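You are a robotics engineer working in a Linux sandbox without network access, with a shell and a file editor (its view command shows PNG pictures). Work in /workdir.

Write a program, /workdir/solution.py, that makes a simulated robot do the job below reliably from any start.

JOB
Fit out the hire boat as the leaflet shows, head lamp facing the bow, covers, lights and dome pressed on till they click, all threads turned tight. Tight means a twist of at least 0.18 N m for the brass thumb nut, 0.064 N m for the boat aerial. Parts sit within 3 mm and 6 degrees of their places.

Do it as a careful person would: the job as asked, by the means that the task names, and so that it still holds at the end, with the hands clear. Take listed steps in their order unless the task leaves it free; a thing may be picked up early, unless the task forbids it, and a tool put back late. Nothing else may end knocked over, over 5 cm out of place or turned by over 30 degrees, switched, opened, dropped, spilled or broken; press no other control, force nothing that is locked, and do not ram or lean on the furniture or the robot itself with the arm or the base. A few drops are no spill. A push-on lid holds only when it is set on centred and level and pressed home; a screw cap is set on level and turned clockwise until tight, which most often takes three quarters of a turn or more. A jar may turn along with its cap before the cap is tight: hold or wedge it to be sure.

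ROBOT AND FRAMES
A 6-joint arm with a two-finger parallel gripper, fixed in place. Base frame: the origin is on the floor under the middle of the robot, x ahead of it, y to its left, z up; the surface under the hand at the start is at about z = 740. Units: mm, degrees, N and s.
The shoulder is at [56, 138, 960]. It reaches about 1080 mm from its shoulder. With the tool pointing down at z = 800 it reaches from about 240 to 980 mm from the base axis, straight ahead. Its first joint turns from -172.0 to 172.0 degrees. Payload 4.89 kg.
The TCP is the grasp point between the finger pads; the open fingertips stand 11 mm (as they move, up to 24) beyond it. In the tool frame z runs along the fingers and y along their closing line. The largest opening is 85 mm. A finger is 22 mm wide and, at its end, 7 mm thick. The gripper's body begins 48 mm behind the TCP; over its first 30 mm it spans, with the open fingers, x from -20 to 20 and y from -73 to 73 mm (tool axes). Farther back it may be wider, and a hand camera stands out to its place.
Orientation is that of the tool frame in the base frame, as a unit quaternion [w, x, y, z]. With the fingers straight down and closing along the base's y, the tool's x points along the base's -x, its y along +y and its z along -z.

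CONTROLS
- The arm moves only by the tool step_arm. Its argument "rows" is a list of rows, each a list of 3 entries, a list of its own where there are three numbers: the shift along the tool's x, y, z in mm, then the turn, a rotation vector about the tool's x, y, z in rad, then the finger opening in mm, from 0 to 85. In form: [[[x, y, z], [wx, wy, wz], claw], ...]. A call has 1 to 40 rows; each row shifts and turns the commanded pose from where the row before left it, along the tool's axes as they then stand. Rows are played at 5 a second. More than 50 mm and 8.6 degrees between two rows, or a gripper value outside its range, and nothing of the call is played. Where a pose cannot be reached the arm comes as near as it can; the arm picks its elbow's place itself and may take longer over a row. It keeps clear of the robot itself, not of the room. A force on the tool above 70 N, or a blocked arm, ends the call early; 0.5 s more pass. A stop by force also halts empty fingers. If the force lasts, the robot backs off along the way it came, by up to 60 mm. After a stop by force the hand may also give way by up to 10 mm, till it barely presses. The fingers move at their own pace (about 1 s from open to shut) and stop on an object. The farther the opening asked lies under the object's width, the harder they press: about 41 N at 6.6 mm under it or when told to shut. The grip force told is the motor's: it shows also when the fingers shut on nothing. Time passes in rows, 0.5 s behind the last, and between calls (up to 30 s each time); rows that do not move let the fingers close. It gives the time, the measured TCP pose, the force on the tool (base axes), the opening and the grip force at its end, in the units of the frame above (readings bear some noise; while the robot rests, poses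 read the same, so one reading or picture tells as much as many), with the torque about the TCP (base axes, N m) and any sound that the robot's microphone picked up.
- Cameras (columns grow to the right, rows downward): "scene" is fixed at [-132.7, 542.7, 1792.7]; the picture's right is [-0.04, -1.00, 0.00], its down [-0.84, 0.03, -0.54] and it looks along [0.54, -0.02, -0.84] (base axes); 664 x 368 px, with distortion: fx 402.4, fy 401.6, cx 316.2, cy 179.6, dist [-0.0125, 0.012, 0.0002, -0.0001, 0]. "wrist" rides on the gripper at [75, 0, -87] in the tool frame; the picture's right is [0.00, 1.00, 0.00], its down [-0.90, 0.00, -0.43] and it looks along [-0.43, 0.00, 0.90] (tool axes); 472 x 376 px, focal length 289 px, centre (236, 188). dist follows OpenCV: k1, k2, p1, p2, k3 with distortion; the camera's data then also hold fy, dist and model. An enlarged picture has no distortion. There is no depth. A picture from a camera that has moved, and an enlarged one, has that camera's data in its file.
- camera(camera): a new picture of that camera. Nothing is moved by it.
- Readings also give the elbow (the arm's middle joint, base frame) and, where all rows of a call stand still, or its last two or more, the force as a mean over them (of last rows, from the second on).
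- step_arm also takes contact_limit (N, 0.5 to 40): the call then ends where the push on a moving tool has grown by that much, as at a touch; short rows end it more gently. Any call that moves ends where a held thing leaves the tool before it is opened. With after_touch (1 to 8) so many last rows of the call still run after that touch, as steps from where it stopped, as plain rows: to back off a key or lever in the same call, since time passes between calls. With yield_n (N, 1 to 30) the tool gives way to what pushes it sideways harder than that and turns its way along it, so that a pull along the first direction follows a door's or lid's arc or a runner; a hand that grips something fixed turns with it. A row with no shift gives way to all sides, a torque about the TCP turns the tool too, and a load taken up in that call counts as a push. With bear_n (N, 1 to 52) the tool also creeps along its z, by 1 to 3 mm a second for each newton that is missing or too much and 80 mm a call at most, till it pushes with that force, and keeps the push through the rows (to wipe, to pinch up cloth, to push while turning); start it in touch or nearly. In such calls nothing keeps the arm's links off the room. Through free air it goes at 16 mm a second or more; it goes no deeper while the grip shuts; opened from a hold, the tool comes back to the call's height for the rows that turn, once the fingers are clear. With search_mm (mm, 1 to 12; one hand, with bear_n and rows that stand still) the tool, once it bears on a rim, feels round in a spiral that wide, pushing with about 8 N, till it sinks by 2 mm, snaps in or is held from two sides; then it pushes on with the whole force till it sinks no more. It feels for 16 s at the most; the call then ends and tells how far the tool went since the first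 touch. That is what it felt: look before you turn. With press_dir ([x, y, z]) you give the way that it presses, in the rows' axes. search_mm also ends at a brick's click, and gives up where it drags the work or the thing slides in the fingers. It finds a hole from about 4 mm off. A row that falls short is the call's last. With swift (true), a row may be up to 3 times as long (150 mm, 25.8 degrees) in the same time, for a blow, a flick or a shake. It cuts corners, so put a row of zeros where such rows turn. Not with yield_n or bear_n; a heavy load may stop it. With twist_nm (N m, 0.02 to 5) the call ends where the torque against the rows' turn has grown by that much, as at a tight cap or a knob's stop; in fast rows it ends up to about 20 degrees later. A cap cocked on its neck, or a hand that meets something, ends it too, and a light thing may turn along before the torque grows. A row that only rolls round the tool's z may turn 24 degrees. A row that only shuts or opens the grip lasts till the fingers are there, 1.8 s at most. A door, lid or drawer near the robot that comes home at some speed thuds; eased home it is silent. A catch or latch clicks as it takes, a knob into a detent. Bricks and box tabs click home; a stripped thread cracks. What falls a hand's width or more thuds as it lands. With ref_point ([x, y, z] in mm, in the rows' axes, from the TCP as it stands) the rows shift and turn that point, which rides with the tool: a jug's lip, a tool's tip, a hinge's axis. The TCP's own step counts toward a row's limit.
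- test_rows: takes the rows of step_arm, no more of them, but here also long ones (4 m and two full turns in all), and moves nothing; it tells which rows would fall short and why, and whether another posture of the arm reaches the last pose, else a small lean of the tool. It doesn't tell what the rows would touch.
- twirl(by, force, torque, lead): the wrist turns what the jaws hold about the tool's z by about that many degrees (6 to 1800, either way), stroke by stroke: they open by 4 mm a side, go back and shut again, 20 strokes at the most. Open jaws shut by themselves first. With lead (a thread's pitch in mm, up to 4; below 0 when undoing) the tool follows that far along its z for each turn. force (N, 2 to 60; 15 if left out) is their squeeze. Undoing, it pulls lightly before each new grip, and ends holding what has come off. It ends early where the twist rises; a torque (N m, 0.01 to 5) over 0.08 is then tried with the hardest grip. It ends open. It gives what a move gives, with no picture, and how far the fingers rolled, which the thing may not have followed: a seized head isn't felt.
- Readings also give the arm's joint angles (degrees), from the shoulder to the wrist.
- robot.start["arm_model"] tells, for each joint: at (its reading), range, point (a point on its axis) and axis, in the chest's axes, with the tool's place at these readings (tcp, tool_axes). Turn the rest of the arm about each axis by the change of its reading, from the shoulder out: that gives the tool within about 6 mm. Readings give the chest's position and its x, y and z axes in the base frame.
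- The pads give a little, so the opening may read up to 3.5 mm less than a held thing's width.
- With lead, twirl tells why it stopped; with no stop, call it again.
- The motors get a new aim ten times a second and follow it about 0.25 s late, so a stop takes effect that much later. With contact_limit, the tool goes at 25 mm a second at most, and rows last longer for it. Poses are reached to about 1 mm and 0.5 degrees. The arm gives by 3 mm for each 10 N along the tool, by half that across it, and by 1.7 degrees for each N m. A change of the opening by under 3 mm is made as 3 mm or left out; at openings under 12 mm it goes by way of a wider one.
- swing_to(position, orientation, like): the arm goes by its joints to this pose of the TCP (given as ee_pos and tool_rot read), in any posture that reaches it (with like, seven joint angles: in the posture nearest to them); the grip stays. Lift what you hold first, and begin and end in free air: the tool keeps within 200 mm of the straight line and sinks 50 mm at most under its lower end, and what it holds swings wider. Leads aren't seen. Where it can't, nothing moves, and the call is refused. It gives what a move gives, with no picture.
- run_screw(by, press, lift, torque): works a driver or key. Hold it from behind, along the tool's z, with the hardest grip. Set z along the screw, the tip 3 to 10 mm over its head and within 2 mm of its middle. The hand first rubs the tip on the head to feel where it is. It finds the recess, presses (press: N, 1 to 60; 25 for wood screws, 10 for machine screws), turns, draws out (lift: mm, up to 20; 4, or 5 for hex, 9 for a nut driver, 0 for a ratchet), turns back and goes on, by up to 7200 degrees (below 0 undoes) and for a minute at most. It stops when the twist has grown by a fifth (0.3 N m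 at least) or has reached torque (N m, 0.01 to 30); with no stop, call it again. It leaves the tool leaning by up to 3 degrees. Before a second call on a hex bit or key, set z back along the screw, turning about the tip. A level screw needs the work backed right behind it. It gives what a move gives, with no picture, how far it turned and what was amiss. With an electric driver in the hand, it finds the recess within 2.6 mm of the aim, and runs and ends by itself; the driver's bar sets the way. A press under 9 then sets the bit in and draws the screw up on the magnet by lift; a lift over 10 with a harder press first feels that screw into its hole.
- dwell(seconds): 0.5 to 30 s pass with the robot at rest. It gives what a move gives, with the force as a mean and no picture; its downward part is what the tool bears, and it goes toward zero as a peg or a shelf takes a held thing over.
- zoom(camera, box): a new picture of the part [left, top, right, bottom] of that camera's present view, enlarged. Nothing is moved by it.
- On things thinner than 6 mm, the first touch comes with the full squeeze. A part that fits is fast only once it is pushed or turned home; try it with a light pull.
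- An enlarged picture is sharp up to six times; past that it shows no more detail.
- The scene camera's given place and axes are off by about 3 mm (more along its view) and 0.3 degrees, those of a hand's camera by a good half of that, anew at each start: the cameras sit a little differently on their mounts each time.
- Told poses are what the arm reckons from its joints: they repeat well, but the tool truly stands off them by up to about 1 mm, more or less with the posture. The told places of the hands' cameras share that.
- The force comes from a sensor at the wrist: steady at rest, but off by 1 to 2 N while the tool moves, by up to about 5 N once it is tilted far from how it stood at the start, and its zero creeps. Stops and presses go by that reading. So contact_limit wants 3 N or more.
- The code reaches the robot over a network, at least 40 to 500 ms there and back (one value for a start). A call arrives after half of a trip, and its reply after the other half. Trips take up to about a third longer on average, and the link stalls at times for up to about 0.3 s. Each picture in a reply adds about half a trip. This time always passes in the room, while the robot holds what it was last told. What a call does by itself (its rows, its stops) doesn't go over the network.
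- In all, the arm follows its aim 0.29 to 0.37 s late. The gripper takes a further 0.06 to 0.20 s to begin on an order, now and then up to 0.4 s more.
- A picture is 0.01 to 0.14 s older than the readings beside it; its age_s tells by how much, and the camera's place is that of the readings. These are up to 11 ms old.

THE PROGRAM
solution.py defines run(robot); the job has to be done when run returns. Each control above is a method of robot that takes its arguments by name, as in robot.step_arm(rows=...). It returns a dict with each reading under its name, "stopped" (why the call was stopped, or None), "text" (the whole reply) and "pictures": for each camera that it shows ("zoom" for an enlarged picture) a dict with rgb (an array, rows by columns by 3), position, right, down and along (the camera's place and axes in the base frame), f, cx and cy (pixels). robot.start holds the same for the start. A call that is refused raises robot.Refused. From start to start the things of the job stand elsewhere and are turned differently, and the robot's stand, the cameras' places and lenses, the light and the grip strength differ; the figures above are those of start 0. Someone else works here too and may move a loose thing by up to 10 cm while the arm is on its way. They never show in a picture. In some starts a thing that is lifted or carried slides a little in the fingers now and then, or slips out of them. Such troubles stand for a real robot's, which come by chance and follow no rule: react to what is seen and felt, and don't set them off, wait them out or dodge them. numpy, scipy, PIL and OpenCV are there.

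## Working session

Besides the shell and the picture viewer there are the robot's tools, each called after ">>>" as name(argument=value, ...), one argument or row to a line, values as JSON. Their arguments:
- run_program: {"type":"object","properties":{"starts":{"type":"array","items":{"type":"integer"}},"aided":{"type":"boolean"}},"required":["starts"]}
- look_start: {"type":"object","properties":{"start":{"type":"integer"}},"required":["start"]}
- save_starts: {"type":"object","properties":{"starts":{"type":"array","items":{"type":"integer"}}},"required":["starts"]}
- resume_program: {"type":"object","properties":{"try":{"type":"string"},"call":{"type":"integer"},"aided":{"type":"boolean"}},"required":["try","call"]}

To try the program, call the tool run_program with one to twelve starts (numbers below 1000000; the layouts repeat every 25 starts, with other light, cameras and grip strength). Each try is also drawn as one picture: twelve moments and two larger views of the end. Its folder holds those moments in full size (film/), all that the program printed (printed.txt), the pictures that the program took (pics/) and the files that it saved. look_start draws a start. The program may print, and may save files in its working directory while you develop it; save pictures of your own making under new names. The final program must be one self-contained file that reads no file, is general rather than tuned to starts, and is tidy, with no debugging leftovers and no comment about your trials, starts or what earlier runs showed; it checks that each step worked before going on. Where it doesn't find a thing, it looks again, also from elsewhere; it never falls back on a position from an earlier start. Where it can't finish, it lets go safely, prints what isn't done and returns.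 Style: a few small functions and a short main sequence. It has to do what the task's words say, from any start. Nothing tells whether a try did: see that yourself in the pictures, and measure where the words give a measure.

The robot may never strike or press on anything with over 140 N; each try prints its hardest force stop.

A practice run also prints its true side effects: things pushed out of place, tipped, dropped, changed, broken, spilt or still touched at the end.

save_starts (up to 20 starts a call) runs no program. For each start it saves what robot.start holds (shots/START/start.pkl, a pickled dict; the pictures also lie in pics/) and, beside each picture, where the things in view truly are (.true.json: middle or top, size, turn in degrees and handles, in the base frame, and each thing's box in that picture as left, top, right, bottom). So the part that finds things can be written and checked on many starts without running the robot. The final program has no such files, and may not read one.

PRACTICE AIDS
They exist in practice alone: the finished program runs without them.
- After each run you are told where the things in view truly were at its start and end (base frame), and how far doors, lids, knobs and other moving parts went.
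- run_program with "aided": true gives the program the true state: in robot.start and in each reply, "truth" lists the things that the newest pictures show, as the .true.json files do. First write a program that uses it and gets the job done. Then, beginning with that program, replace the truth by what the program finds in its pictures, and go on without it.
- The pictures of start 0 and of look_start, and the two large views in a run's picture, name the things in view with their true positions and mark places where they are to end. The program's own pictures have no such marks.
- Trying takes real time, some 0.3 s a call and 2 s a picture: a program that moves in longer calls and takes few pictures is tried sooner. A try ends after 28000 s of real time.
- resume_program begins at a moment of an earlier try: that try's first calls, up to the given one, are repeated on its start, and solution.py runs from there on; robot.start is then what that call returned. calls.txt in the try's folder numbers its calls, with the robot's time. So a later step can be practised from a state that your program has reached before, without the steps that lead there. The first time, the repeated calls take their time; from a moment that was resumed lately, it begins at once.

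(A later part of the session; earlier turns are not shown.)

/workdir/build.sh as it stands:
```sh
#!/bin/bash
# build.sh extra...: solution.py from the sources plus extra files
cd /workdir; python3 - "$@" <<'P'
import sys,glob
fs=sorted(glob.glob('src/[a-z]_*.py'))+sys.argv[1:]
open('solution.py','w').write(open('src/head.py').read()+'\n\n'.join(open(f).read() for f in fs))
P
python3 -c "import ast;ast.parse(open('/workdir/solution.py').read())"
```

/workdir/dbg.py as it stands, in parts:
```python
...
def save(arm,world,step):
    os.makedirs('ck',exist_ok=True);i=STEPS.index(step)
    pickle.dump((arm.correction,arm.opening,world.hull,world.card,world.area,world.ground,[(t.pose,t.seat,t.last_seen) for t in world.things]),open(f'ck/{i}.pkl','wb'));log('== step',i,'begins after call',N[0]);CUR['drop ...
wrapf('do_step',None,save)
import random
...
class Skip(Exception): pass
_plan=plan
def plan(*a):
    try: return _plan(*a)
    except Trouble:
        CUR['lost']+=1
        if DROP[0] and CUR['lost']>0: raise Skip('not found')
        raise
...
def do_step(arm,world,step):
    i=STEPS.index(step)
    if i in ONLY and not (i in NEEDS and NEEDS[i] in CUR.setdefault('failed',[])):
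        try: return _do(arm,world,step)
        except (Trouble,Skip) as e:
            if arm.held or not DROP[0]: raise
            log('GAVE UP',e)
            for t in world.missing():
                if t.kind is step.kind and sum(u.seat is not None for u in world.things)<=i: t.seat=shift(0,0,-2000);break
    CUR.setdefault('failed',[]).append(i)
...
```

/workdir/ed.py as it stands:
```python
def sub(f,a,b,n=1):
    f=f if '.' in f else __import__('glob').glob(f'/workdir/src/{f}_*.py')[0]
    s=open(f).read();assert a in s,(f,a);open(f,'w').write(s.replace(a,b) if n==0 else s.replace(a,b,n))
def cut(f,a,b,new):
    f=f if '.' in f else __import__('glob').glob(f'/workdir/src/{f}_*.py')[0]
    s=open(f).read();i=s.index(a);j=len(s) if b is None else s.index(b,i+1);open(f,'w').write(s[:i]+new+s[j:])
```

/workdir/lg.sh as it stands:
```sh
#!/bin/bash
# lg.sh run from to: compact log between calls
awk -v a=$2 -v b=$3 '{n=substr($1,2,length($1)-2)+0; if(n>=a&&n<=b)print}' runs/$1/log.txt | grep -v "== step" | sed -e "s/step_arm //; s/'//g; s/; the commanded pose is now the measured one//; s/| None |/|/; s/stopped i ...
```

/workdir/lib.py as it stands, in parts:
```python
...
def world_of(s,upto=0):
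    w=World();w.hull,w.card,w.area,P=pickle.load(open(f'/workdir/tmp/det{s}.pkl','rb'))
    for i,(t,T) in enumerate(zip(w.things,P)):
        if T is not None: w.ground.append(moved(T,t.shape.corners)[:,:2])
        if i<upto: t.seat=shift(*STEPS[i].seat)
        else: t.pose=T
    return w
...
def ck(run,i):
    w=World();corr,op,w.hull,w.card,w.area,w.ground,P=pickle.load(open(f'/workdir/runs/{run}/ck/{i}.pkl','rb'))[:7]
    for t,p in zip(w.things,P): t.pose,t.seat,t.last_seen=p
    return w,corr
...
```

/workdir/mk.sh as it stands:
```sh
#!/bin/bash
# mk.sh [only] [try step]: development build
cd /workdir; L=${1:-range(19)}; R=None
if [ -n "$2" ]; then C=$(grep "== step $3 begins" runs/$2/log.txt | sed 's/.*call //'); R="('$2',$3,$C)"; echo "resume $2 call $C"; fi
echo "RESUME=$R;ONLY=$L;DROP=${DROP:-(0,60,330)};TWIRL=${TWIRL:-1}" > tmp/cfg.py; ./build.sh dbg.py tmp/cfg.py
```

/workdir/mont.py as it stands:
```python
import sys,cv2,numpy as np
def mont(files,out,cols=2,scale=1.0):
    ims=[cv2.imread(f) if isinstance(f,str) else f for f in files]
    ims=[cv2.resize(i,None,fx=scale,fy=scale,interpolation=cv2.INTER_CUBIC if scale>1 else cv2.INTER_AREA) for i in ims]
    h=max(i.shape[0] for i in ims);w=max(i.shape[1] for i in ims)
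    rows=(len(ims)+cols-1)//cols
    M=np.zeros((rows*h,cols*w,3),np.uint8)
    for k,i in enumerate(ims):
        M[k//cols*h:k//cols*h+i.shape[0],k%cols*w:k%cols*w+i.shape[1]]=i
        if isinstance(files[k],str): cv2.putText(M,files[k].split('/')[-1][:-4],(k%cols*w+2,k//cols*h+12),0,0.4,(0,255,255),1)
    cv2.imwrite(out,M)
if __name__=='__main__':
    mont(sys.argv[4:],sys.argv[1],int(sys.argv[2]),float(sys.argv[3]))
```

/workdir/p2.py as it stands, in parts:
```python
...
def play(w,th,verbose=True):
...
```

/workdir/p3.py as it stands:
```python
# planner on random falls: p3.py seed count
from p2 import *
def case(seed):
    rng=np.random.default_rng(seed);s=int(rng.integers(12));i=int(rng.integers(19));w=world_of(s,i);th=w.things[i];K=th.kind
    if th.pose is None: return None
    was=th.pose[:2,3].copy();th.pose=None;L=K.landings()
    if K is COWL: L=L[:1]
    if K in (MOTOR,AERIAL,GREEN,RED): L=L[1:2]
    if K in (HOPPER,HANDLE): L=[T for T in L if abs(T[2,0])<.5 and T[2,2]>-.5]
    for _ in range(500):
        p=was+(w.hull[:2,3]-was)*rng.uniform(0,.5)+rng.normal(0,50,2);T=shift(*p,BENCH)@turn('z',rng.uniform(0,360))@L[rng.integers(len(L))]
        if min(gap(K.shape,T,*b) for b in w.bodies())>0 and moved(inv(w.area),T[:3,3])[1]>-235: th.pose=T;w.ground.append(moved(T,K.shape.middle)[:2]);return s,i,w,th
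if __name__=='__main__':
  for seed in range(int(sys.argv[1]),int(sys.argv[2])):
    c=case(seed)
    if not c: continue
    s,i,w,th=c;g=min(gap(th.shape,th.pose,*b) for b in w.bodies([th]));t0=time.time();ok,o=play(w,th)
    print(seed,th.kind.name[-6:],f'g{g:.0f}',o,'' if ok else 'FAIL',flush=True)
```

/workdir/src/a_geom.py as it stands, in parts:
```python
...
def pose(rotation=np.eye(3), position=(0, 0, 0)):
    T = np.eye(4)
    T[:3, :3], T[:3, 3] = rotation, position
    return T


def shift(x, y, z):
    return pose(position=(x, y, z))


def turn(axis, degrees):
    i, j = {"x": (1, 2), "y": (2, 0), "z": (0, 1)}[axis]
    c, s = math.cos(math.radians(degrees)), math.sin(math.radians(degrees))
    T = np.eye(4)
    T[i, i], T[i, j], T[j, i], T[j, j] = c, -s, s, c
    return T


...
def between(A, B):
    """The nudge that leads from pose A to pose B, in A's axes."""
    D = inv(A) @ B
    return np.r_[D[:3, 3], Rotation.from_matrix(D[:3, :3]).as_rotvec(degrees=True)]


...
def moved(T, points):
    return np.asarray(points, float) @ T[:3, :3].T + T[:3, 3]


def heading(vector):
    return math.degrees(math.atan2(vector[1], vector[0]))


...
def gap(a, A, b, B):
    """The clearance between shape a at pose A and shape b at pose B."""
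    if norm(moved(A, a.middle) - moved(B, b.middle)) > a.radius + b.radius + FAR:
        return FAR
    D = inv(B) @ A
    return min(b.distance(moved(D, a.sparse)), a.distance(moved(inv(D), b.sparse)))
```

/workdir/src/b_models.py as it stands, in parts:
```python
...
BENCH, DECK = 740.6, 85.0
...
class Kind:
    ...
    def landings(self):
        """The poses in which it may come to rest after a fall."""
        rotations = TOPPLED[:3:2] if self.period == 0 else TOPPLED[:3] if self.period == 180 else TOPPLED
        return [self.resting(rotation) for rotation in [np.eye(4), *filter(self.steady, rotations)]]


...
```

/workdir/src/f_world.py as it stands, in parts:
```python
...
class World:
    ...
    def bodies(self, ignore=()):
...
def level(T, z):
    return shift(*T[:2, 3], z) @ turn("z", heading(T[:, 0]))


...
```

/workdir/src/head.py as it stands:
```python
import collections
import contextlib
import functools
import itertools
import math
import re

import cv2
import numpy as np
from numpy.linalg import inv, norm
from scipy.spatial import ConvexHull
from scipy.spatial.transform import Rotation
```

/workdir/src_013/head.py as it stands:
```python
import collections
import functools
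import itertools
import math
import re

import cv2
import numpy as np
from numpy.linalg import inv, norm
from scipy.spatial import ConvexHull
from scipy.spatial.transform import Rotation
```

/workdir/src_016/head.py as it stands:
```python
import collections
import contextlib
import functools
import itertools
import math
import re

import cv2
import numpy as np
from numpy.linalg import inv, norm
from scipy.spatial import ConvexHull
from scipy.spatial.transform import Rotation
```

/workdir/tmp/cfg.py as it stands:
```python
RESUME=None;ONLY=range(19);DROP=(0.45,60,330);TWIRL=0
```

```bash
cd /workdir; cat > p4.py <<'E'
# planner on upside-down hoppers
from p2 import *
for seed in range(int(sys.argv[1]),int(sys.argv[2])):
    rng=np.random.default_rng(seed);s=int(rng.integers(12));i=13+seed%2;w=world_of(s,i);th=w.things[i];K=th.kind
    was=th.pose[:2,3].copy();th.pose=None;L=[T for T in K.landings() if T[2,2]<-.5]
    for _ in range(500):
        p=was+(w.hull[:2,3]-was)*rng.uniform(0,.5)+rng.normal(0,50,2);T=shift(*p,BENCH)@turn('z',rng.uniform(0,360))@L[0]
        if min(gap(K.shape,T,*b) for b in w.bodies())>0 and moved(inv(w.area),T[:3,3])[1]>-235: th.pose=T;break
    print(seed,play(w,th),flush=True)
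E
(timeout 500 python3 p4.py 0 6 > tmp/a.txt 2>&1 & timeout 500 python3 p3.py 100 150 > tmp/b.txt 2>&1; wait); cat tmp/a.txt; cat tmp/b.txt | tr '\n' ';'
```

```text
0 (True, 'top:U135 x:U60 M')
1 (True, 'top:U135 x:U60 M')
2 (True, 'top:U135 x:U60 M')
3 (True, 'top:U135 x:U60 M')
4 (True, 'top:H180(10s) top:U135 x:U60 M')
5 (True, 'top:U135 x:U60 M')
100 d lamp g25 y:H90 y:U60 M ;101  light g15 x:H75s45 x:U60 M ;102 ceiver g3 y:H105 y:U60 M ;103  motor g25 x:H90 x:U60 M ;104 d lamp g3 x:H105s-30(8s) x:U45 M ;105 aerial g25 x:U60 M ;106 dome g25 M ;107 aerial g25 x:U60 M ;108  light g25 x:H90 x:U60 M ;109 mb nut g13 M ;110  light g25 x:U60 M ;111 roller g25 y:U60 M ;112 roller g10 x:U60 M ;113 r pack g25 M ;114 hopper g25 M ;115 hopper g8 M ;116 ceiver g25 M ;117  light g25 x:H90s-30 x:U60 M ;118  light g22 x:H90s75 x:U60 M ;119 dome g11 M ;120  light g25 x:U60 M ;121 aerial g22 x:U60 M ;122 d lamp g25 M ;123 aerial g25 x:U60 M ;124 hopper g21 y:U30 M ;125  light g25 x:H105 x:U60 M ;126 r pack g4 M ;127 r pack g25 x:U60 M ;128 aerial g21 x:H90 x:U60 M ;129  cover g25 top:U150 x:U60 M ;130 cowl g10 M ;131 aerial g25 x:U60 M ;132 roller g25 M ;133 dome g25 x:U60 M ;134 dome g25 x:H90 x:U60 M ;135 mb nut g25 x:U60 M ;136 roller g8 y:H90 y:U60 M ;137  light g25 x:H75 x:U60 M ;138 mb nut g24 x:H90s75(13s) x:U60 M ;139  cover g6 top:U150(12s) x:U60 M ;140 aerial g1 x:U60 M ;141 hopper g16 M ;142 r pack g10 x:U60 M ;143  cover g3 top:U150 x:U60 M ;144 d lamp g12 M15 ;145 mb nut g25 top:U135 x:U60 M ;146 d lamp g25 x:U60 M ;147 dome g25 top:U150 x:U60 M ;148 aerial g5 x:H90 x:U60 M ;149 r pack g8 up:H0 M ;
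```

```bash
cd /workdir; python3 - <<'E'
from ed import *
sub('dbg.py',"CUR['lost']=0\n","CUR['lost']=0;CUR['t0']=time.time()\n")
sub('dbg.py',"def plan(*a):\n    try:","def plan(*a):\n    if time.time()-CUR['t0']>1000: raise Skip('too long')\n    try:")
sub('dbg.py',"if arm.held or not DROP[0]: raise","if arm.held or not DROP[0] and not isinstance(e,Skip): raise")
E
./mk.sh; cp -r src src_017
```

```text
(no output)
```

>>> run_program(
  starts=[50,51,52,53,54,55,56,57,58,59,60,61],
  aided=true,
)

```text
start 50: the program ran to its end; ended at 1620 s after 768 calls; force stops 0; side effects: none; picture: runs/017_start50/film.png
truly, at the start (base frame, mm): hire boat hull middle [562.0, 421.0, 827.0], turned -45.0 degrees; boat power pack middle [947.0, 165.0, 763.0], turned -36.0 degrees; boat power pack middle [760.0, 71.0, 763.0], turned 134.0 degrees; radio receiver middle [764.0, 451.0, 760.0], turned -1.0 degrees; speed controller middle [635.0, 578.0, 760.0], turned 18.0 degrees; drive motor middle [111.0, 576.0, 764.0], turned -166.0 degrees; drive motor middle [176.0, 705.0, 764.0], turned -124.0 degrees; bait hopper middle [224.0, 852.0, 767.0], turned -40.0 degrees; bait hopper middle [512.0, 781.0, 767.0], turned 165.0 degrees; boat cowl middle [338.0, 388.0, 761.0], turned 133.0 degrees; boat handle middle [559.0, 154.0, 761.0], turned 144.0 degrees; motor cover middle [393.0, 710.0, 760.0], turned 7.0 degrees; motor cover middle [254.0, 601.0, 760.0], turned -36.0 degrees; brass thumb nut middle [809.0, 139.0, 748.0], turned 103.0 degrees; brass thumb nut middle [714.0, 156.0, 748.0], turned 20.0 degrees; red side light middle [949.0, 252.0, 751.0], turned -23.0 degrees
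truly, at the end (base frame, mm): hire boat hull middle [555.0, 421.0, 827.0], turned -45.0 degrees; bait hopper middle [484.0, 395.0, 827.0], turned 135.0 degrees; bait hopper middle [583.0, 490.0, 827.0], turned -45.0 degrees; boat cowl middle [537.0, 441.0, 846.0], turned -46.0 degrees; boat handle middle [534.0, 441.0, 879.0], turned 135.0 degrees; motor cover middle [381.0, 500.0, 845.0], turned -54.0 degrees; motor cover middle [478.0, 596.0, 845.0], turned -82.0 degrees; brass thumb nut middle [474.0, 503.0, 908.0], turned 85.0 degrees; brass thumb nut middle [593.0, 382.0, 908.0], turned -86.0 degrees; red side light middle [669.0, 408.0, 840.0], turned -11.0 degrees; green side light middle [567.0, 307.0, 840.0], turned 79.0 degrees; head lamp middle [680.0, 295.0, 840.0], turned -45.0 degrees; boat aerial middle [409.0, 569.0, 903.0], turned -120.0 degrees; positioning dome middle [445.0, 533.0, 869.0], turned 11.0 degrees
dome: it lies otherwise than planned for

start 51: the program ran to its end; ended at 2557 s after 1074 calls; force stops 0; side effects: none; picture: runs/017_start51/film.png
truly, at the start (base frame, mm): hire boat hull middle [591.0, 383.0, 827.0], turned -43.0 degrees; boat power pack middle [773.0, 84.0, 763.0], turned 77.0 degrees; radio receiver middle [1059.0, 233.0, 760.0], turned 101.0 degrees; speed controller middle [841.0, 168.0, 760.0], turned 150.0 degrees; drive motor middle [546.0, 638.0, 764.0], turned 161.0 degrees; drive motor middle [164.0, 690.0, 764.0], turned 28.0 degrees; bait hopper middle [374.0, 595.0, 767.0], turned -135.0 degrees; bait hopper middle [416.0, 812.0, 767.0], turned 148.0 degrees; boat cowl middle [373.0, 367.0, 761.0], turned -43.0 degrees; boat handle middle [551.0, 156.0, 761.0],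 turned -17.0 degrees; motor cover middle [111.0, 612.0, 760.0], turned -10.0 degrees; motor cover middle [216.0, 595.0, 760.0], turned 125.0 degrees; brass thumb nut middle [925.0, 240.0, 748.0], turned 123.0 degrees; brass thumb nut middle [877.0, 127.0, 748.0], turned 134.0 degrees; red side light middle [768.0, 463.0, 751.0], turned -57.0 degrees; green side light middle [846.0, 268.0, 751.0], turned -152.0 degrees
truly, at the end (base frame, mm): hire boat hull middle [589.0, 375.0, 827.0], turned -43.0 degrees; bait hopper middle [370.0, 599.0, 767.0], turned -131.0 degrees; bait hopper middle [613.0, 446.0, 827.0], turned -43.0 degrees; boat cowl middle [570.0, 393.0, 846.0], turned -43.0 degrees; boat handle middle [568.0, 395.0, 879.0], turned -43.0 degrees; motor cover middle [412.0, 447.0, 845.0], turned -82.0 degrees; motor cover middle [505.0, 546.0, 845.0], turned 143.0 degrees; brass thumb nut middle [505.0, 453.0, 908.0], turned 121.0 degrees; red side light middle [703.0, 366.0, 840.0], turned -100.0 degrees; green side light middle [605.0, 261.0, 839.0], turned 169.0 degrees; head lamp middle [719.0, 253.0, 840.0], turned -43.0 degrees; boat aerial middle [437.0, 517.0, 903.0], turned -61.0 degrees; positioning dome middle [475.0, 481.0, 869.0], turned 78.0 degrees
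drive motor: the fingers did not close on it
hopper: it doesn't go in
hopper: it doesn't go in
red light: the fingers did not close on it

start 52: the program ran to its end; ended at 486 s after 307 calls; force stops 0; side effects: none; picture: runs/017_start52/film.png
truly, at the start (base frame, mm): hire boat hull middle [544.0, 479.0, 827.0], turned -46.0 degrees; boat power pack middle [795.0, 326.0, 763.0], turned 179.0 degrees; boat power pack middle [928.0, 82.0, 763.0], turned -79.0 degrees; radio receiver middle [679.0, 166.0, 760.0], turned 40.0 degrees; speed controller middle [848.0, 197.0, 760.0], turned 146.0 degrees; drive motor middle [662.0, 577.0, 764.0], turned -25.0 degrees; drive motor middle [136.0, 689.0, 764.0], turned 143.0 degrees; bait hopper middle [473.0, 806.0, 767.0], turned 52.0 degrees; bait hopper middle [344.0, 719.0, 767.0], turned 55.0 degrees; boat cowl middle [338.0, 409.0, 761.0], turned -59.0 degrees; boat handle middle [560.0, 181.0, 761.0], turned -55.0 degrees; motor cover middle [107.0, 757.0, 760.0], turned -28.0 degrees; motor cover middle [219.0, 805.0, 760.0], turned -71.0 degrees; brass thumb nut middle [870.0, 253.0, 748.0], turned -127.0 degrees; brass thumb nut middle [667.0, 43.0, 748.0], turned -52.0 degrees; red side light middle [758.0, 61.0, 751.0], turned -12.0 degrees
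truly, at the end (base frame, mm): hire boat hull middle [544.0, 479.0, 827.0], turned -46.0 degrees; boat power pack middle [795.0, 326.0, 763.0], turned 179.0 degrees; boat power pack middle [928.0, 82.0, 763.0], turned -79.0 degrees; radio receiver middle [679.0, 166.0, 760.0], turned 40.0 degrees; speed controller middle [848.0, 197.0, 760.0], turned 146.0 degrees; drive motor middle [662.0, 577.0, 764.0], turned -25.0 degrees; bait hopper middle [473.0, 806.0, 767.0], turned 52.0 degrees; bait hopper middle [344.0, 719.0, 767.0], turned 55.0 degrees; boat cowl middle [338.0, 409.0, 761.0], turned -59.0 degrees; boat handle middle [560.0, 181.0, 761.0], turned -55.0 degrees; motor cover middle [107.0, 757.0, 760.0], turned -28.0 degrees; motor cover middle [219.0, 805.0, 760.0], turned -71.0 degrees; brass thumb nut middle [870.0, 253.0, 748.0], turned -127.0 degrees; brass thumb nut middle [667.0, 43.0, 748.0], turned -52.0 degrees; red side light middle [758.0, 61.0, 751.0], turned -12.0 degrees; green side light middle [817.0, -31.0, 751.0], turned -119.0 degrees
power pack: it can't be found
power pack: it can't be found
power pack: it can't be found
power pack: it can't be found
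power pack: it can't be found
power pack: it can't be found
Stopped: it can't be found. Not done: power pack, power pack, speed controller, radio receiver, drive motor, drive motor, motor cover, motor cover, cowl, handle, thumb nut, thumb nut, aerial, hopper, hopper, head lamp, green light, red light, dome.

start 53: the program ran to its end; ended at 1744 s after 832 calls; force stops 0; side effects: none; picture: runs/017_start53/film.png
truly, at the start (base frame, mm): hire boat hull middle [632.0, 431.0, 827.0], turned -46.0 degrees; boat power pack middle [845.0, 205.0, 763.0], turned 61.0 degrees; boat power pack middle [1119.0, 145.0, 763.0], turned -92.0 degrees; radio receiver middle [936.0, 240.0, 760.0], turned 152.0 degrees; speed controller middle [720.0, 99.0, 760.0], turned 52.0 degrees; drive motor middle [438.0, 416.0, 764.0], turned -106.0 degrees; drive motor middle [291.0, 706.0, 764.0], turned -99.0 degrees; bait hopper middle [413.0, 653.0, 767.0], turned -23.0 degrees; bait hopper middle [575.0, 844.0, 767.0], turned -3.0 degrees; boat cowl middle [399.0, 357.0, 761.0], turned -46.0 degrees; boat handle middle [611.0, 199.0, 761.0], turned 161.0 degrees; motor cover middle [500.0, 702.0, 760.0], turned 82.0 degrees; motor cover middle [310.0, 602.0, 760.0], turned 12.0 degrees; brass thumb nut middle [830.0, 36.0, 748.0], turned -108.0 degrees; brass thumb nut middle [889.0, 276.0, 748.0], turned -62.0 degrees; red side light middle [519.0, 336.0, 751.0], turned -12.0 degrees
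truly, at the end (base frame, mm): hire boat hull middle [628.0, 432.0, 827.0], turned -44.0 degrees; bait hopper middle [654.0, 503.0, 827.0], turned 136.0 degrees; bait hopper middle [559.0, 403.0, 827.0], turned 136.0 degrees; boat cowl middle [611.0, 450.0, 846.0], turned -44.0 degrees; boat handle middle [607.0, 452.0, 879.0], turned -44.0 degrees; motor cover middle [452.0, 507.0, 845.0], turned -7.0 degrees; motor cover middle [546.0, 605.0, 845.0], turned 42.0 degrees; brass thumb nut middle [667.0, 394.0, 908.0], turned 162.0 degrees; brass thumb nut middle [545.0, 512.0, 908.0], turned -30.0 degrees; red side light middle [742.0, 422.0, 840.0], turned 12.0 degrees; green side light middle [642.0, 318.0, 839.0], turned 157.0 degrees; head lamp middle [756.0, 309.0, 840.0], turned -44.0 degrees; boat aerial middle [478.0, 577.0, 903.0], turned -67.0 degrees; positioning dome middle [517.0, 541.0, 869.0], turned 44.0 degrees

start 54: the program ran to its end; ended at 1609 s after 761 calls; force stops 0; side effects: none; picture: runs/017_start54/film.png
truly, at the start (base frame, mm): hire boat hull middle [627.0, 268.0, 827.0], turned -47.0 degrees; boat power pack middle [975.0, -108.0, 763.0], turned 139.0 degrees; boat power pack middle [880.0, 106.0, 763.0], turned 52.0 degrees; radio receiver middle [809.0, -128.0, 760.0], turned -88.0 degrees; speed controller middle [533.0, 118.0, 760.0], turned -52.0 degrees; drive motor middle [378.0, 453.0, 764.0], turned 7.0 degrees; drive motor middle [142.0, 540.0, 764.0], turned 2.0 degrees; bait hopper middle [474.0, 554.0, 767.0], turned 26.0 degrees; bait hopper middle [351.0, 661.0, 767.0], turned 141.0 degrees; boat cowl middle [399.0, 248.0, 761.0], turned 141.0 degrees; boat handle middle [645.0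, 14.0, 761.0], turned -43.0 degrees; motor cover middle [190.0, 467.0, 760.0], turned 0.0 degrees; motor cover middle [309.0, 484.0, 760.0], turned 176.0 degrees; brass thumb nut middle [822.0, -17.0, 748.0], turned 97.0 degrees; brass thumb nut middle [939.0, 15.0, 748.0], turned 42.0 degrees; red side light middle [809.0, 46.0, 751.0], turned 44.0 degrees
truly, at the end (base frame, mm): hire boat hull middle [625.0, 266.0, 827.0], turned -47.0 degrees; bait hopper middle [655.0, 336.0, 827.0], turned 133.0 degrees; bait hopper middle [554.0, 241.0, 827.0], turned -47.0 degrees; boat cowl middle [607.0, 284.0, 846.0], turned -48.0 degrees; boat handle middle [604.0, 288.0, 879.0], turned -47.0 degrees; motor cover middle [454.0, 350.0, 845.0], turned -62.0 degrees; motor cover middle [554.0, 443.0, 845.0], turned -170.0 degrees; brass thumb nut middle [662.0, 226.0, 908.0], turned -24.0 degrees; brass thumb nut middle [547.0, 350.0, 908.0], turned 88.0 degrees; red side light middle [739.0, 249.0, 839.0], turned -74.0 degrees; green side light middle [633.0, 151.0, 840.0], turned 152.0 degrees; head lamp middle [746.0, 135.0, 840.0], turned -48.0 degrees; boat aerial middle [483.0, 419.0, 903.0], turned -33.0 degrees; positioning dome middle [519.0, 380.0, 869.0], turned -44.0 degrees
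power pack: it lies otherwise than planned for

start 55: the program ran to its end; ended at 2015 s after 848 calls; force stops 0; side effects: none; picture: runs/017_start55/film.png
truly, at the start (base frame, mm): hire boat hull middle [669.0, 324.0, 827.0], turned -45.0 degrees; boat power pack middle [1057.0, -17.0, 763.0], turned -162.0 degrees; boat power pack middle [868.0, -21.0, 763.0], turned -176.0 degrees; radio receiver middle [836.0, 129.0, 760.0], turned -139.0 degrees; speed controller middle [830.0, -128.0, 760.0], turned -162.0 degrees; drive motor middle [439.0, 728.0, 764.0], turned 180.0 degrees; drive motor middle [506.0, 541.0, 764.0], turned 153.0 degrees; bait hopper middle [224.0, 534.0, 767.0], turned 26.0 degrees; bait hopper middle [600.0, 674.0, 767.0], turned 33.0 degrees; boat cowl middle [477.0, 299.0, 761.0], turned -46.0 degrees; boat handle middle [638.0, 85.0, 761.0], turned -31.0 degrees; motor cover middle [419.0, 492.0, 760.0], turned -128.0 degrees; motor cover middle [338.0, 578.0, 760.0], turned -52.0 degrees; brass thumb nut middle [929.0, 291.0, 748.0], turned 107.0 degrees; brass thumb nut middle [907.0, 53.0, 748.0], turned -23.0 degrees; red side light middle [924.0, -183.0, 751.0], turned -76.0 degrees
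truly, at the end (base frame, mm): hire boat hull middle [666.0, 323.0, 827.0], turned -46.0 degrees; bait hopper middle [595.0, 297.0, 827.0], turned 135.0 degrees; bait hopper middle [695.0, 392.0, 827.0], turned 134.0 degrees; boat cowl middle [649.0, 342.0, 846.0], turned -46.0 degrees; boat handle middle [646.0, 344.0, 879.0], turned -46.0 degrees; motor cover middle [493.0, 404.0, 845.0], turned -114.0 degrees; motor cover middle [591.0, 499.0, 845.0], turned -38.0 degrees; brass thumb nut middle [586.0, 406.0, 908.0], turned -109.0 degrees; brass thumb nut middle [704.0, 284.0, 908.0], turned -146.0 degrees; red side light middle [780.0, 309.0, 839.0], turned -5.0 degrees; green side light middle [677.0, 209.0, 840.0], turned 166.0 degrees; head lamp middle [790.0, 196.0, 840.0], turned -46.0 degrees; boat aerial middle [521.0, 473.0, 903.0], turned -80.0 degrees; positioning dome middle [558.0, 435.0, 869.0], turned 115.0 degrees
head lamp: something isn't where it was seen

start 56: the program ran to its end; ended at 3506 s after 1424 calls; force stops 1, the hardest at 81 N; side effects: none; picture: runs/017_start56/film.png
truly, at the start (base frame, mm): hire boat hull middle [371.0, -443.0, 827.0], turned -137.0 degrees; boat power pack middle [275.0, -762.0, 763.0], turned -48.0 degrees; boat power pack middle [57.0, -909.0, 763.0], turned -21.0 degrees; radio receiver middle [121.0, -623.0, 760.0], turned 76.0 degrees; speed controller middle [363.0, -727.0, 760.0], turned 26.0 degrees; drive motor middle [540.0, -554.0, 764.0], turned -117.0 degrees; drive motor middle [705.0, -30.0, 764.0], turned 45.0 degrees; bait hopper middle [696.0, -157.0, 767.0], turned -126.0 degrees; bait hopper middle [847.0, -353.0, 767.0], turned 95.0 degrees;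 boat cowl middle [334.0, -235.0, 761.0], turned -131.0 degrees; boat handle middle [138.0, -415.0, 761.0], turned -122.0 degrees; motor cover middle [679.0, -475.0, 760.0], turned -97.0 degrees; motor cover middle [557.0, -49.0, 760.0], turned -118.0 degrees; brass thumb nut middle [66.0, -669.0, 748.0], turned -60.0 degrees; brass thumb nut middle [38.0, -616.0, 748.0], turned 110.0 degrees; red side light middle [169.0, -768.0, 751.0], turned -54.0 degrees
truly, at the end (base frame, mm): hire boat hull middle [346.0, -426.0, 827.0], turned -144.0 degrees; boat power pack middle [401.0, -386.0, 826.0], turned -144.0 degrees; bait hopper middle [412.0, -464.0, 827.0], turned 36.0 degrees; bait hopper middle [625.0, -260.0, 767.0], turned 156.0 degrees; boat cowl middle [368.0, -411.0, 846.0], turned -144.0 degrees; boat handle middle [342.0, -371.0, 837.0], turned -144.0 degrees; motor cover middle [450.0, -266.0, 845.0], turned -149.0 degrees; motor cover middle [530.0, -376.0, 845.0], turned -82.0 degrees; brass thumb nut middle [66.0, -669.0, 748.0], turned -60.0 degrees; brass thumb nut middle [38.0, -616.0, 748.0], turned 110.0 degrees; red side light middle [316.0, -537.0, 840.0], turned -143.0 degrees; green side light middle [231.0, -420.0, 839.0], turned -45.0 degrees; head lamp middle [202.0, -530.0, 840.0], turned -144.0 degrees; boat aerial middle [515.0, -303.0, 903.0], turned -170.0 degrees; positioning dome middle [473.0, -334.0, 869.0], turned -130.0 degrees
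cowl: the hull isn't where it was seen
handle: it slipped out of the fingers
handle: it can't be found
aerial: it slipped out of the fingers
hopper: it doesn't go in
hopper: it slipped out of the fingers
hopper: it doesn't go in
green light: the fingers did not close on it

start 57: the program ran to its end; ended at 1844 s after 775 calls; force stops 0; side effects: none; picture: runs/017_start57/film.png
truly, at the start (base frame, mm): hire boat hull middle [540.0, 488.0, 827.0], turned 134.0 degrees; boat power pack middle [888.0, 138.0, 763.0], turned -141.0 degrees; boat power pack middle [652.0, 74.0, 763.0], turned -156.0 degrees; radio receiver middle [701.0, 223.0, 760.0], turned -176.0 degrees; speed controller middle [837.0, 349.0, 760.0], turned -37.0 degrees; drive motor middle [535.0, 865.0, 764.0], turned 116.0 degrees; drive motor middle [221.0, 875.0, 764.0], turned -161.0 degrees; bait hopper middle [320.0, 686.0, 767.0], turned 53.0 degrees; bait hopper middle [278.0, 778.0, 767.0], turned 50.0 degrees; boat cowl middle [291.0, 426.0, 761.0], turned -53.0 degrees; boat handle middle [548.0, 235.0, 761.0], turned -40.0 degrees; motor cover middle [146.0, 796.0, 760.0], turned -175.0 degrees; motor cover middle [128.0, 606.0, 760.0], turned -111.0 degrees; brass thumb nut middle [782.0, 300.0, 748.0], turned 42.0 degrees; brass thumb nut middle [439.0, 264.0, 748.0], turned -141.0 degrees; red side light middle [779.0, -43.0, 751.0], turned -42.0 degrees
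truly, at the end (base frame, mm): hire boat hull middle [567.0, 454.0, 827.0], turned 128.0 degrees; bait hopper middle [531.0, 389.0, 827.0], turned 127.0 degrees; bait hopper middle [639.0, 473.0, 827.0], turned -52.0 degrees; boat cowl middle [584.0, 436.0, 846.0], turned 128.0 degrees; boat handle middle [586.0, 432.0, 879.0], turned 128.0 degrees; motor cover middle [731.0, 356.0, 845.0], turned 118.0 degrees; motor cover middle [624.0, 272.0, 845.0], turned -163.0 degrees; brass thumb nut middle [533.0, 498.0, 908.0], turned 144.0 degrees; brass thumb nut middle [638.0, 364.0, 908.0], turned -131.0 degrees; red side light middle [779.0, -43.0, 751.0], turned -42.0 degrees; green side light middle [755.0, 128.0, 751.0], turned 126.0 degrees; head lamp middle [711.0, 177.0, 755.0], turned 13.0 degrees; boat aerial middle [696.0, 290.0, 903.0], turned -70.0 degrees; positioning dome middle [592.0, 109.0, 751.0], turned -115.0 degrees
power pack: the fingers did not close on it
power pack: something isn't where it was seen
head lamp: the hull isn't where it was seen
head lamp: the hull isn't where it was seen
head lamp: the hull isn't where it was seen
head lamp: the hull isn't where it was seen
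head lamp: the hull isn't where it was seen
head lamp: the hull isn't where it was seen
Stopped: the hull isn't where it was seen. Not done: head lamp, green light, red light, dome.

start 58: the program ran to its end; ended at 1705 s after 794 calls; force stops 0; side effects: none; picture: runs/017_start58/film.png
truly, at the start (base frame, mm): hire boat hull middle [693.0, 424.0, 827.0], turned -43.0 degrees; boat power pack middle [804.0, -23.0, 763.0], turned 65.0 degrees; boat power pack middle [955.0, 267.0, 763.0], turned 126.0 degrees; radio receiver middle [1046.0, 162.0, 760.0], turned -108.0 degrees; speed controller middle [863.0, 165.0, 760.0], turned -177.0 degrees; drive motor middle [295.0, 635.0, 764.0], turned -119.0 degrees; drive motor middle [261.0, 780.0, 764.0], turned 168.0 degrees; bait hopper middle [549.0, 744.0, 767.0], turned -19.0 degrees; bait hopper middle [406.0, 709.0, 767.0], turned 155.0 degrees; boat cowl middle [549.0, 339.0, 761.0], turned -45.0 degrees; boat handle middle [644.0, 133.0, 761.0], turned -40.0 degrees; motor cover middle [247.0, 577.0, 760.0], turned 31.0 degrees; motor cover middle [457.0, 583.0, 760.0], turned -143.0 degrees; brass thumb nut middle [893.0, 16.0, 748.0], turned 160.0 degrees; brass thumb nut middle [915.0, 107.0, 748.0], turned 40.0 degrees; red side light middle [758.0, 148.0, 751.0], turned -159.0 degrees
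truly, at the end (base frame, mm): hire boat hull middle [695.0, 420.0, 827.0], turned -44.0 degrees; bait hopper middle [625.0, 392.0, 827.0], turned -44.0 degrees; bait hopper middle [722.0, 491.0, 827.0], turned -44.0 degrees; boat cowl middle [676.0, 437.0, 846.0], turned -44.0 degrees; boat handle middle [675.0, 440.0, 879.0], turned -44.0 degrees; motor cover middle [520.0, 495.0, 845.0], turned -28.0 degrees; motor cover middle [614.0, 593.0, 845.0], turned -82.0 degrees; brass thumb nut middle [612.0, 500.0, 908.0], turned 130.0 degrees; brass thumb nut middle [735.0, 382.0, 908.0], turned -83.0 degrees; red side light middle [810.0, 409.0, 840.0], turned 2.0 degrees; green side light middle [710.0, 306.0, 839.0], turned -174.0 degrees; head lamp middle [823.0, 296.0, 840.0], turned -44.0 degrees; boat aerial middle [546.0, 565.0, 903.0], turned -85.0 degrees; positioning dome middle [582.0, 526.0, 869.0], turned 78.0 degrees

start 59: the program ran to its end; ended at 1901 s after 924 calls; force stops 0; side effects: none; picture: runs/017_start59/film.png
truly, at the start (base frame, mm): hire boat hull middle [586.0, 451.0, 827.0], turned -46.0 degrees; boat power pack middle [789.0, 255.0, 763.0], turned 56.0 degrees; boat power pack middle [1028.0, 275.0, 763.0], turned -59.0 degrees; radio receiver middle [691.0, 76.0, 760.0], turned -92.0 degrees; speed controller middle [850.0, 340.0, 760.0], turned 176.0 degrees; drive motor middle [623.0, 708.0, 764.0], turned 90.0 degrees; drive motor middle [374.0, 813.0, 764.0], turned 145.0 degrees; bait hopper middle [415.0, 717.0, 767.0], turned 69.0 degrees; bait hopper middle [273.0, 845.0, 767.0], turned -92.0 degrees; boat cowl middle [380.0, 424.0, 761.0], turned 137.0 degrees; boat handle middle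 [594.0, 207.0, 761.0], turned -43.0 degrees; motor cover middle [143.0, 696.0, 760.0], turned -16.0 degrees; motor cover middle [277.0, 625.0, 760.0], turned 35.0 degrees; brass thumb nut middle [805.0, 104.0, 748.0], turned 124.0 degrees; brass thumb nut middle [946.0, 48.0, 748.0], turned -146.0 degrees; red side light middle [688.0, 185.0, 751.0], turned -119.0 degrees
truly, at the end (base frame, mm): hire boat hull middle [582.0, 452.0, 827.0], turned -46.0 degrees; bait hopper middle [611.0, 523.0, 827.0], turned 134.0 degrees; bait hopper middle [512.0, 426.0, 827.0], turned -46.0 degrees; boat cowl middle [565.0, 470.0, 846.0], turned -46.0 degrees; boat handle middle [561.0, 474.0, 879.0], turned -46.0 degrees; motor cover middle [409.0, 533.0, 845.0], turned -92.0 degrees; motor cover middle [507.0, 628.0, 845.0], turned -10.0 degrees; brass thumb nut middle [620.0, 413.0, 908.0], turned 18.0 degrees; brass thumb nut middle [502.0, 535.0, 908.0], turned -101.0 degrees; red side light middle [696.0, 438.0, 840.0], turned 175.0 degrees; green side light middle [593.0, 338.0, 840.0], turned 178.0 degrees; head lamp middle [706.0, 324.0, 840.0], turned -46.0 degrees; boat aerial middle [437.0, 602.0, 903.0], turned -123.0 degrees; positioning dome middle [475.0, 563.0, 869.0], turned 135.0 degrees
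drive motor: it slipped out of the fingers
handle: it slipped out of the fingers
red light: it slipped out of the fingers

start 60: the program ran to its end; ended at 1863 s after 865 calls; force stops 0; side effects: none; picture: runs/017_start60/film.png
truly, at the start (base frame, mm): hire boat hull middle [658.0, 410.0, 827.0], turned -41.0 degrees; boat power pack middle [880.0, -58.0, 763.0], turned -35.0 degrees; boat power pack middle [965.0, -33.0, 763.0], turned -147.0 degrees; radio receiver middle [945.0, 133.0, 760.0], turned 178.0 degrees; speed controller middle [828.0, 26.0, 760.0], turned 151.0 degrees; drive motor middle [460.0, 798.0, 764.0], turned 8.0 degrees; drive motor middle [608.0, 742.0, 764.0], turned 77.0 degrees; bait hopper middle [506.0, 687.0, 767.0], turned 25.0 degrees; bait hopper middle [346.0, 778.0, 767.0], turned -47.0 degrees; boat cowl middle [315.0, 434.0, 761.0], turned 137.0 degrees; boat handle middle [560.0, 273.0, 761.0], turned 126.0 degrees; motor cover middle [297.0, 620.0, 760.0], turned -15.0 degrees; motor cover middle [190.0, 696.0, 760.0], turned -29.0 degrees; brass thumb nut middle [938.0, 51.0, 748.0], turned -104.0 degrees; brass thumb nut middle [747.0, 119.0, 748.0], turned 167.0 degrees; red side light middle [901.0, 261.0, 751.0], turned -41.0 degrees
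truly, at the end (base frame, mm): hire boat hull middle [657.0, 409.0, 827.0], turned -40.0 degrees; bait hopper middle [678.0, 483.0, 827.0], turned -40.0 degrees; bait hopper middle [589.0, 377.0, 827.0], turned -40.0 degrees; boat cowl middle [638.0, 426.0, 846.0], turned -40.0 degrees; boat handle middle [634.0, 429.0, 879.0], turned 140.0 degrees; motor cover middle [565.0, 577.0, 845.0], turned -25.0 degrees; motor cover middle [477.0, 473.0, 845.0], turned -85.0 degrees; brass thumb nut middle [698.0, 374.0, 908.0], turned 139.0 degrees; brass thumb nut middle [569.0, 484.0, 908.0], turned -33.0 degrees; red side light middle [772.0, 406.0, 839.0], turned -11.0 degrees; green side light middle [678.0, 296.0, 840.0], turned -164.0 degrees; head lamp middle [792.0, 294.0, 840.0], turned -40.0 degrees; boat aerial middle [498.0, 544.0, 903.0], turned -55.0 degrees; positioning dome middle [539.0, 510.0, 869.0], turned -77.0 degrees
thumb nut: it slipped out of the fingers

start 61: the program ran to its end; ended at 529 s after 243 calls; force stops 0; side effects: none; picture: runs/017_start61/film.png
truly, at the start (base frame, mm): hire boat hull middle [563.0, 430.0, 827.0], turned -45.0 degrees; boat power pack middle [1093.0, 263.0, 763.0], turned -27.0 degrees; boat power pack middle [813.0, 100.0, 763.0], turned -163.0 degrees; radio receiver middle [710.0, 167.0, 760.0], turned 41.0 degrees; speed controller middle [658.0, 21.0, 760.0], turned -74.0 degrees; drive motor middle [339.0, 855.0, 764.0], turned -124.0 degrees; drive motor middle [225.0, 809.0, 764.0], turned -172.0 degrees; bait hopper middle [408.0, 737.0, 767.0], turned 142.0 degrees; bait hopper middle [314.0, 669.0, 767.0], turned -50.0 degrees; boat cowl middle [379.0, 388.0,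 761.0], turned -44.0 degrees; boat handle middle [609.0, 170.0, 761.0], turned -41.0 degrees; motor cover middle [156.0, 687.0, 760.0], turned -124.0 degrees; motor cover middle [109.0, 630.0, 760.0], turned -60.0 degrees; brass thumb nut middle [884.0, 186.0, 748.0], turned -68.0 degrees; brass thumb nut middle [795.0, -93.0, 748.0], turned -91.0 degrees; red side light middle [734.0, 31.0, 751.0], turned -44.0 degrees
truly, at the end (base frame, mm): hire boat hull middle [563.0, 430.0, 827.0], turned -45.0 degrees; boat power pack middle [1093.0, 263.0, 763.0], turned -27.0 degrees; boat power pack middle [736.0, 103.0, 763.0], turned 45.0 degrees; radio receiver middle [710.0, 167.0, 760.0], turned 41.0 degrees; speed controller middle [658.0, 21.0, 760.0], turned -74.0 degrees; drive motor middle [339.0, 855.0, 764.0], turned -124.0 degrees; drive motor middle [225.0, 809.0, 764.0], turned -172.0 degrees; bait hopper middle [408.0, 737.0, 767.0], turned 142.0 degrees; bait hopper middle [314.0, 669.0, 767.0], turned -50.0 degrees; boat cowl middle [379.0, 388.0, 761.0], turned -44.0 degrees; boat handle middle [609.0, 170.0, 761.0], turned -41.0 degrees; motor cover middle [156.0, 687.0, 760.0], turned -124.0 degrees; motor cover middle [109.0, 630.0, 760.0], turned -60.0 degrees; brass thumb nut middle [884.0, 186.0, 748.0], turned -68.0 degrees; brass thumb nut middle [795.0, -93.0, 748.0], turned -91.0 degrees; red side light middle [734.0, 31.0, 751.0], turned -44.0 degrees
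power pack: the hull isn't where it was seen
power pack: the hull isn't where it was seen
power pack: the hull isn't where it was seen
power pack: the hull isn't where it was seen
power pack: the hull isn't where it was seen
power pack: the hull isn't where it was seen
Stopped: the hull isn't where it was seen. Not done: power pack, power pack, speed controller, radio receiver, drive motor, drive motor, motor cover, motor cover, cowl, handle, thumb nut, thumb nut, aerial, hopper, hopper, head lamp, green light, red light, dome.
```

```bash
cd /workdir; for s in 52 61; do echo "#### $s"; ./lg.sh 017_start$s 0 9999 | head -40; done; grep -h "end clock" runs/017_*/log.txt
```

```text
#### 52
[31] survey missing [power pack, power pack, speed controller, radio receiver, drive motor, drive motor, motor cover, motor cover, cowl, handle, thumb nut, thumb nut, aer
[76] searched 45 calls; missing [power pack, power pack, speed controller, radio receiver, drive motor, drive motor, motor cover, motor cover, cowl, handle, thumb nut, th
[103] searched 27 calls; missing [power pack, power pack, speed controller, radio receiver, drive motor, drive motor, motor cover, motor cover, cowl, handle, thumb nut, t
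[103] !! plan it cant be found w [85.3, 85.3, 85.3]
[148] searched 45 calls; missing [power pack, power pack, speed controller, radio receiver, drive motor, drive motor, motor cover, motor cover, cowl, handle, thumb nut, t
[148] !! plan it cant be found w [85.3, 85.3, 85.3]
[190] searched 42 calls; missing [power pack, power pack, speed controller, radio receiver, drive motor, drive motor, motor cover, motor cover, cowl, handle, thumb nut, t
[190] !! plan it cant be found w [85.3, 85.3, 85.3]
[224] searched 34 calls; missing [power pack, power pack, speed controller, radio receiver, drive motor, drive motor, motor cover, motor cover, cowl, handle, thumb nut, t
[224] !! plan it cant be found w [85.3, 85.3, 85.3]
[270] searched 46 calls; missing [power pack, power pack, speed controller, radio receiver, drive motor, drive motor, motor cover, motor cover, cowl, handle, thumb nut, t
[270] !! plan it cant be found w [85.3, 85.3, 85.3]
[306] searched 36 calls; missing [power pack, power pack, speed controller, radio receiver, drive motor, drive motor, motor cover, motor cover, cowl, handle, thumb nut, t
[306] !! plan it cant be found w [85.3, 85.3, 85.3]
[307] end clock 486.2 real 478.7703719139099
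#### 61
[31] survey missing []
[31] power pack up at [814. 101. 741.] mount tilt 0 w 36 cost 3.0 skew 0 clock 46.5 real 291
[42] gauge* [-0.7 -0. 0.4 0. -0. 0. ] sup 0.96 w 35.9
[47] !! relocate the hull isnt where it was seen w [35.9, 35.9, 35.9]
[50] gauge [-0. 0.1 4.5 -0. 0. 0. ] sup 0.94 w 35.9
[52] {cl: 3} F [0.7, 0.4, -1.4] w 35.9 | row 8: CONTACT | 
[67] examine power pack up off 1 n4 like 0.88 true d1 tilt0 vouched
[67] power pack up at [733. 101. 741.] mount tilt 0 w 36 cost 3.0 skew 0 clock 145.3 real 386
[78] gauge* [ 0.2 0. 0.2 -0. 0. 0. ] sup 0.96 w 35.9
[82] !! relocate the hull isnt where it was seen w [35.9, 35.9, 35.9]
[87] {cl: 3} F [0.6, 0.7, -1.6] w 35.9 | row 8: CONTACT | 
[102] examine power pack up off 1 n4 like 0.86 true d1 tilt0 vouched
[102] power pack up at [734. 102. 741.] mount tilt 0 w 36 cost 3.0 skew 0 clock 220.2 real 459
[113] gauge* [ 0.9 0. 0.1 -0. 0. 0. ] sup 0.95 w 35.9
[117] !! relocate the hull isnt where it was seen w [35.9, 35.9, 35.9]
[122] {cl: 3} F [0.5, 0.3, -1.6] w 35.9 | row 8: CONTACT | 
[137] examine power pack up off 1 n4 like 0.86 true d1 tilt0 vouched
[137] power pack up at [734. 103. 741.] mount tilt 0 w 36 cost 3.0 skew 0 clock 293.9 real 529
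[148] gauge* [ 0.1 0. -0.3 -0. 0. 0. ] sup 0.95 w 35.9
[152] !! relocate the hull isnt where it was seen w [35.9, 35.9, 35.9]
[157] {cl: 3} F [0.7, 0.2, -2.2] w 35.9 | row 9: CONTACT | 
[172] examine power pack up off 1 n4 like 0.87 true d1 tilt0 vouched
[172] power pack up at [735. 103. 741.] mount tilt 0 w 36 cost 3.0 skew 0 clock 368.9 real 603
[183] gauge* [ 0.5 0.1 -0.1 -0. 0. 0. ] sup 0.96 w 35.9
[187] !! relocate the hull isnt where it was seen w [35.9, 35.9, 35.9]
[192] {cl: 3} F [0.2, 1.0, -2.0] w 35.9 | row 9: CONTACT | 
[207] examine power pack up off 0 n4 like 0.88 true d1 tilt0 vouched
[207] power pack up at [735. 103. 741.] mount tilt 0 w 36 cost 3.0 skew 0 clock 443.7 real 674
[218] gauge* [ 0.5 0. 0.3 -0. 0. 0. ] sup 0.95 w 35.9
[222] !! relocate the hull isnt where it was seen w [35.9, 35.9, 35.9]
[227] {cl: 3} F [0.4, 0.7, -2.0] w 35.9 | row 10: CONTACT | 
[242] examine power pack up off 1 n4 like 0.87 true d1 tilt0 vouched
[243] end clock 529.4 real 746.9567565917969
[768] end clock 1620.0 real 2582.7527441978455
[1074] end clock 2556.6 real 4156.594618797302
[307] end clock 486.2 real 478.7703719139099
[832] end clock 1744.2 real 2729.527016401291
[761] end clock 1609.3 real 2464.183305501938
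[848] end clock 2014.6 real 2867.8708391189575
[1424] end clock 3506.1 real 5193.282267332077
[775] end clock 1843.5 real 2585.3443920612335
[794] end clock 1704.8 real 2602.8090891838074
[924] end clock 1900.9 real 2791.666759252548
[865] end clock 1863.1 real 2805.784699201584
[243] end clock 529.4 real 746.9567565917969
```

```bash
cd /workdir; ls runs/017_start52/pics | head -20; head -40 runs/017_start52/calls.txt | cut -c1-120; python3 - <<'E'
from lib import *
for s in (52,61):
    w,c=ck(f'017_start{s}',0) if os.path.exists(f'runs/017_start{s}/ck/0.pkl') else (None,None)
    if w: print(s,w.hull[:3,3],heading(w.hull[:,0]),between(np.eye(4),c),w.card[:3,3],heading(w.card[:,0]),between(level(w.hull,825),w.hull))
E
```

```text
000_scene.json
000_scene.png
000_wrist.json
000_wrist.png
001_wrist.json
001_wrist.png
003_wrist.json
003_wrist.png
004_scene.json
004_scene.png
008_wrist.json
008_wrist.png
012_wrist.json
012_wrist.png
016_wrist.json
016_wrist.png
020_wrist.json
020_wrist.png
023_wrist.json
023_wrist.png
1 0.1 s camera
2 1.6 s dwell
3 1.9 s camera
4 2.3 s camera
5 14.3 s step_arm
6 15.6 s dwell
7 15.8 s camera
8 19.9 s step_arm
9 21.2 s dwell
10 21.5 s camera
11 25.8 s step_arm
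12 27.1 s dwell
13 27.3 s camera
14 29.5 s step_arm
15 30.8 s dwell
16 31.0 s camera
17 34.0 s step_arm
18 35.3 s dwell
19 35.5 s camera
20 38.0 s step_arm
21 39.3 s dwell
22 39.5 s camera
23 42.4 s step_arm
24 43.7 s dwell
25 44.0 s camera
26 47.3 s step_arm
27 48.5 s dwell
28 48.8 s camera
29 51.2 s step_arm
30 52.5 s dwell
31 52.7 s camera
32 57.5 s step_arm
33 58.7 s dwell
34 58.9 s camera
35 62.3 s step_arm
36 63.5 s dwell
37 63.8 s camera
38 67.2 s step_arm
39 68.5 s dwell
40 68.8 s camera
52 [543.04 479.22 825.36] -45.926483673675584 [-0.83  0.67 -4.45  0.13  0.09  0.08] [882.27 411.23 740.6 ] -44.8684420596894 [-0.    0.    0.36  0.03  0.05 -0.  ]
61 [563.67 430.74 825.42] -44.82899414430205 [-2.1   0.44 -3.12 -0.03 -0.09  0.02] [872.81 462.88 740.6 ] -51.32470408442633 [ 0.   -0.    0.42  0.07 -0.02  0.  ]
```

```bash
cd /workdir; python3 - <<'E'
from lib import *
ims=[cv2.imread(f'runs/017_start52/pics/{n}.png') for n in ('004_scene','008_wrist','020_wrist','023_wrist')]
ims=[cv2.resize(i,(472,376)) if k else i for k,i in enumerate(ims)]
fs=sorted(glob.glob('runs/017_start61/pics/04*_wrist.png'));print(fs)
ims=[cv2.resize(ims[0],(472,376))]+ims[1:]+[cv2.imread(f) for f in fs[-2:]]
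mont(ims,'tmp/a.png',3)
E
```

```text
['runs/017_start61/pics/041_wrist.png']
```

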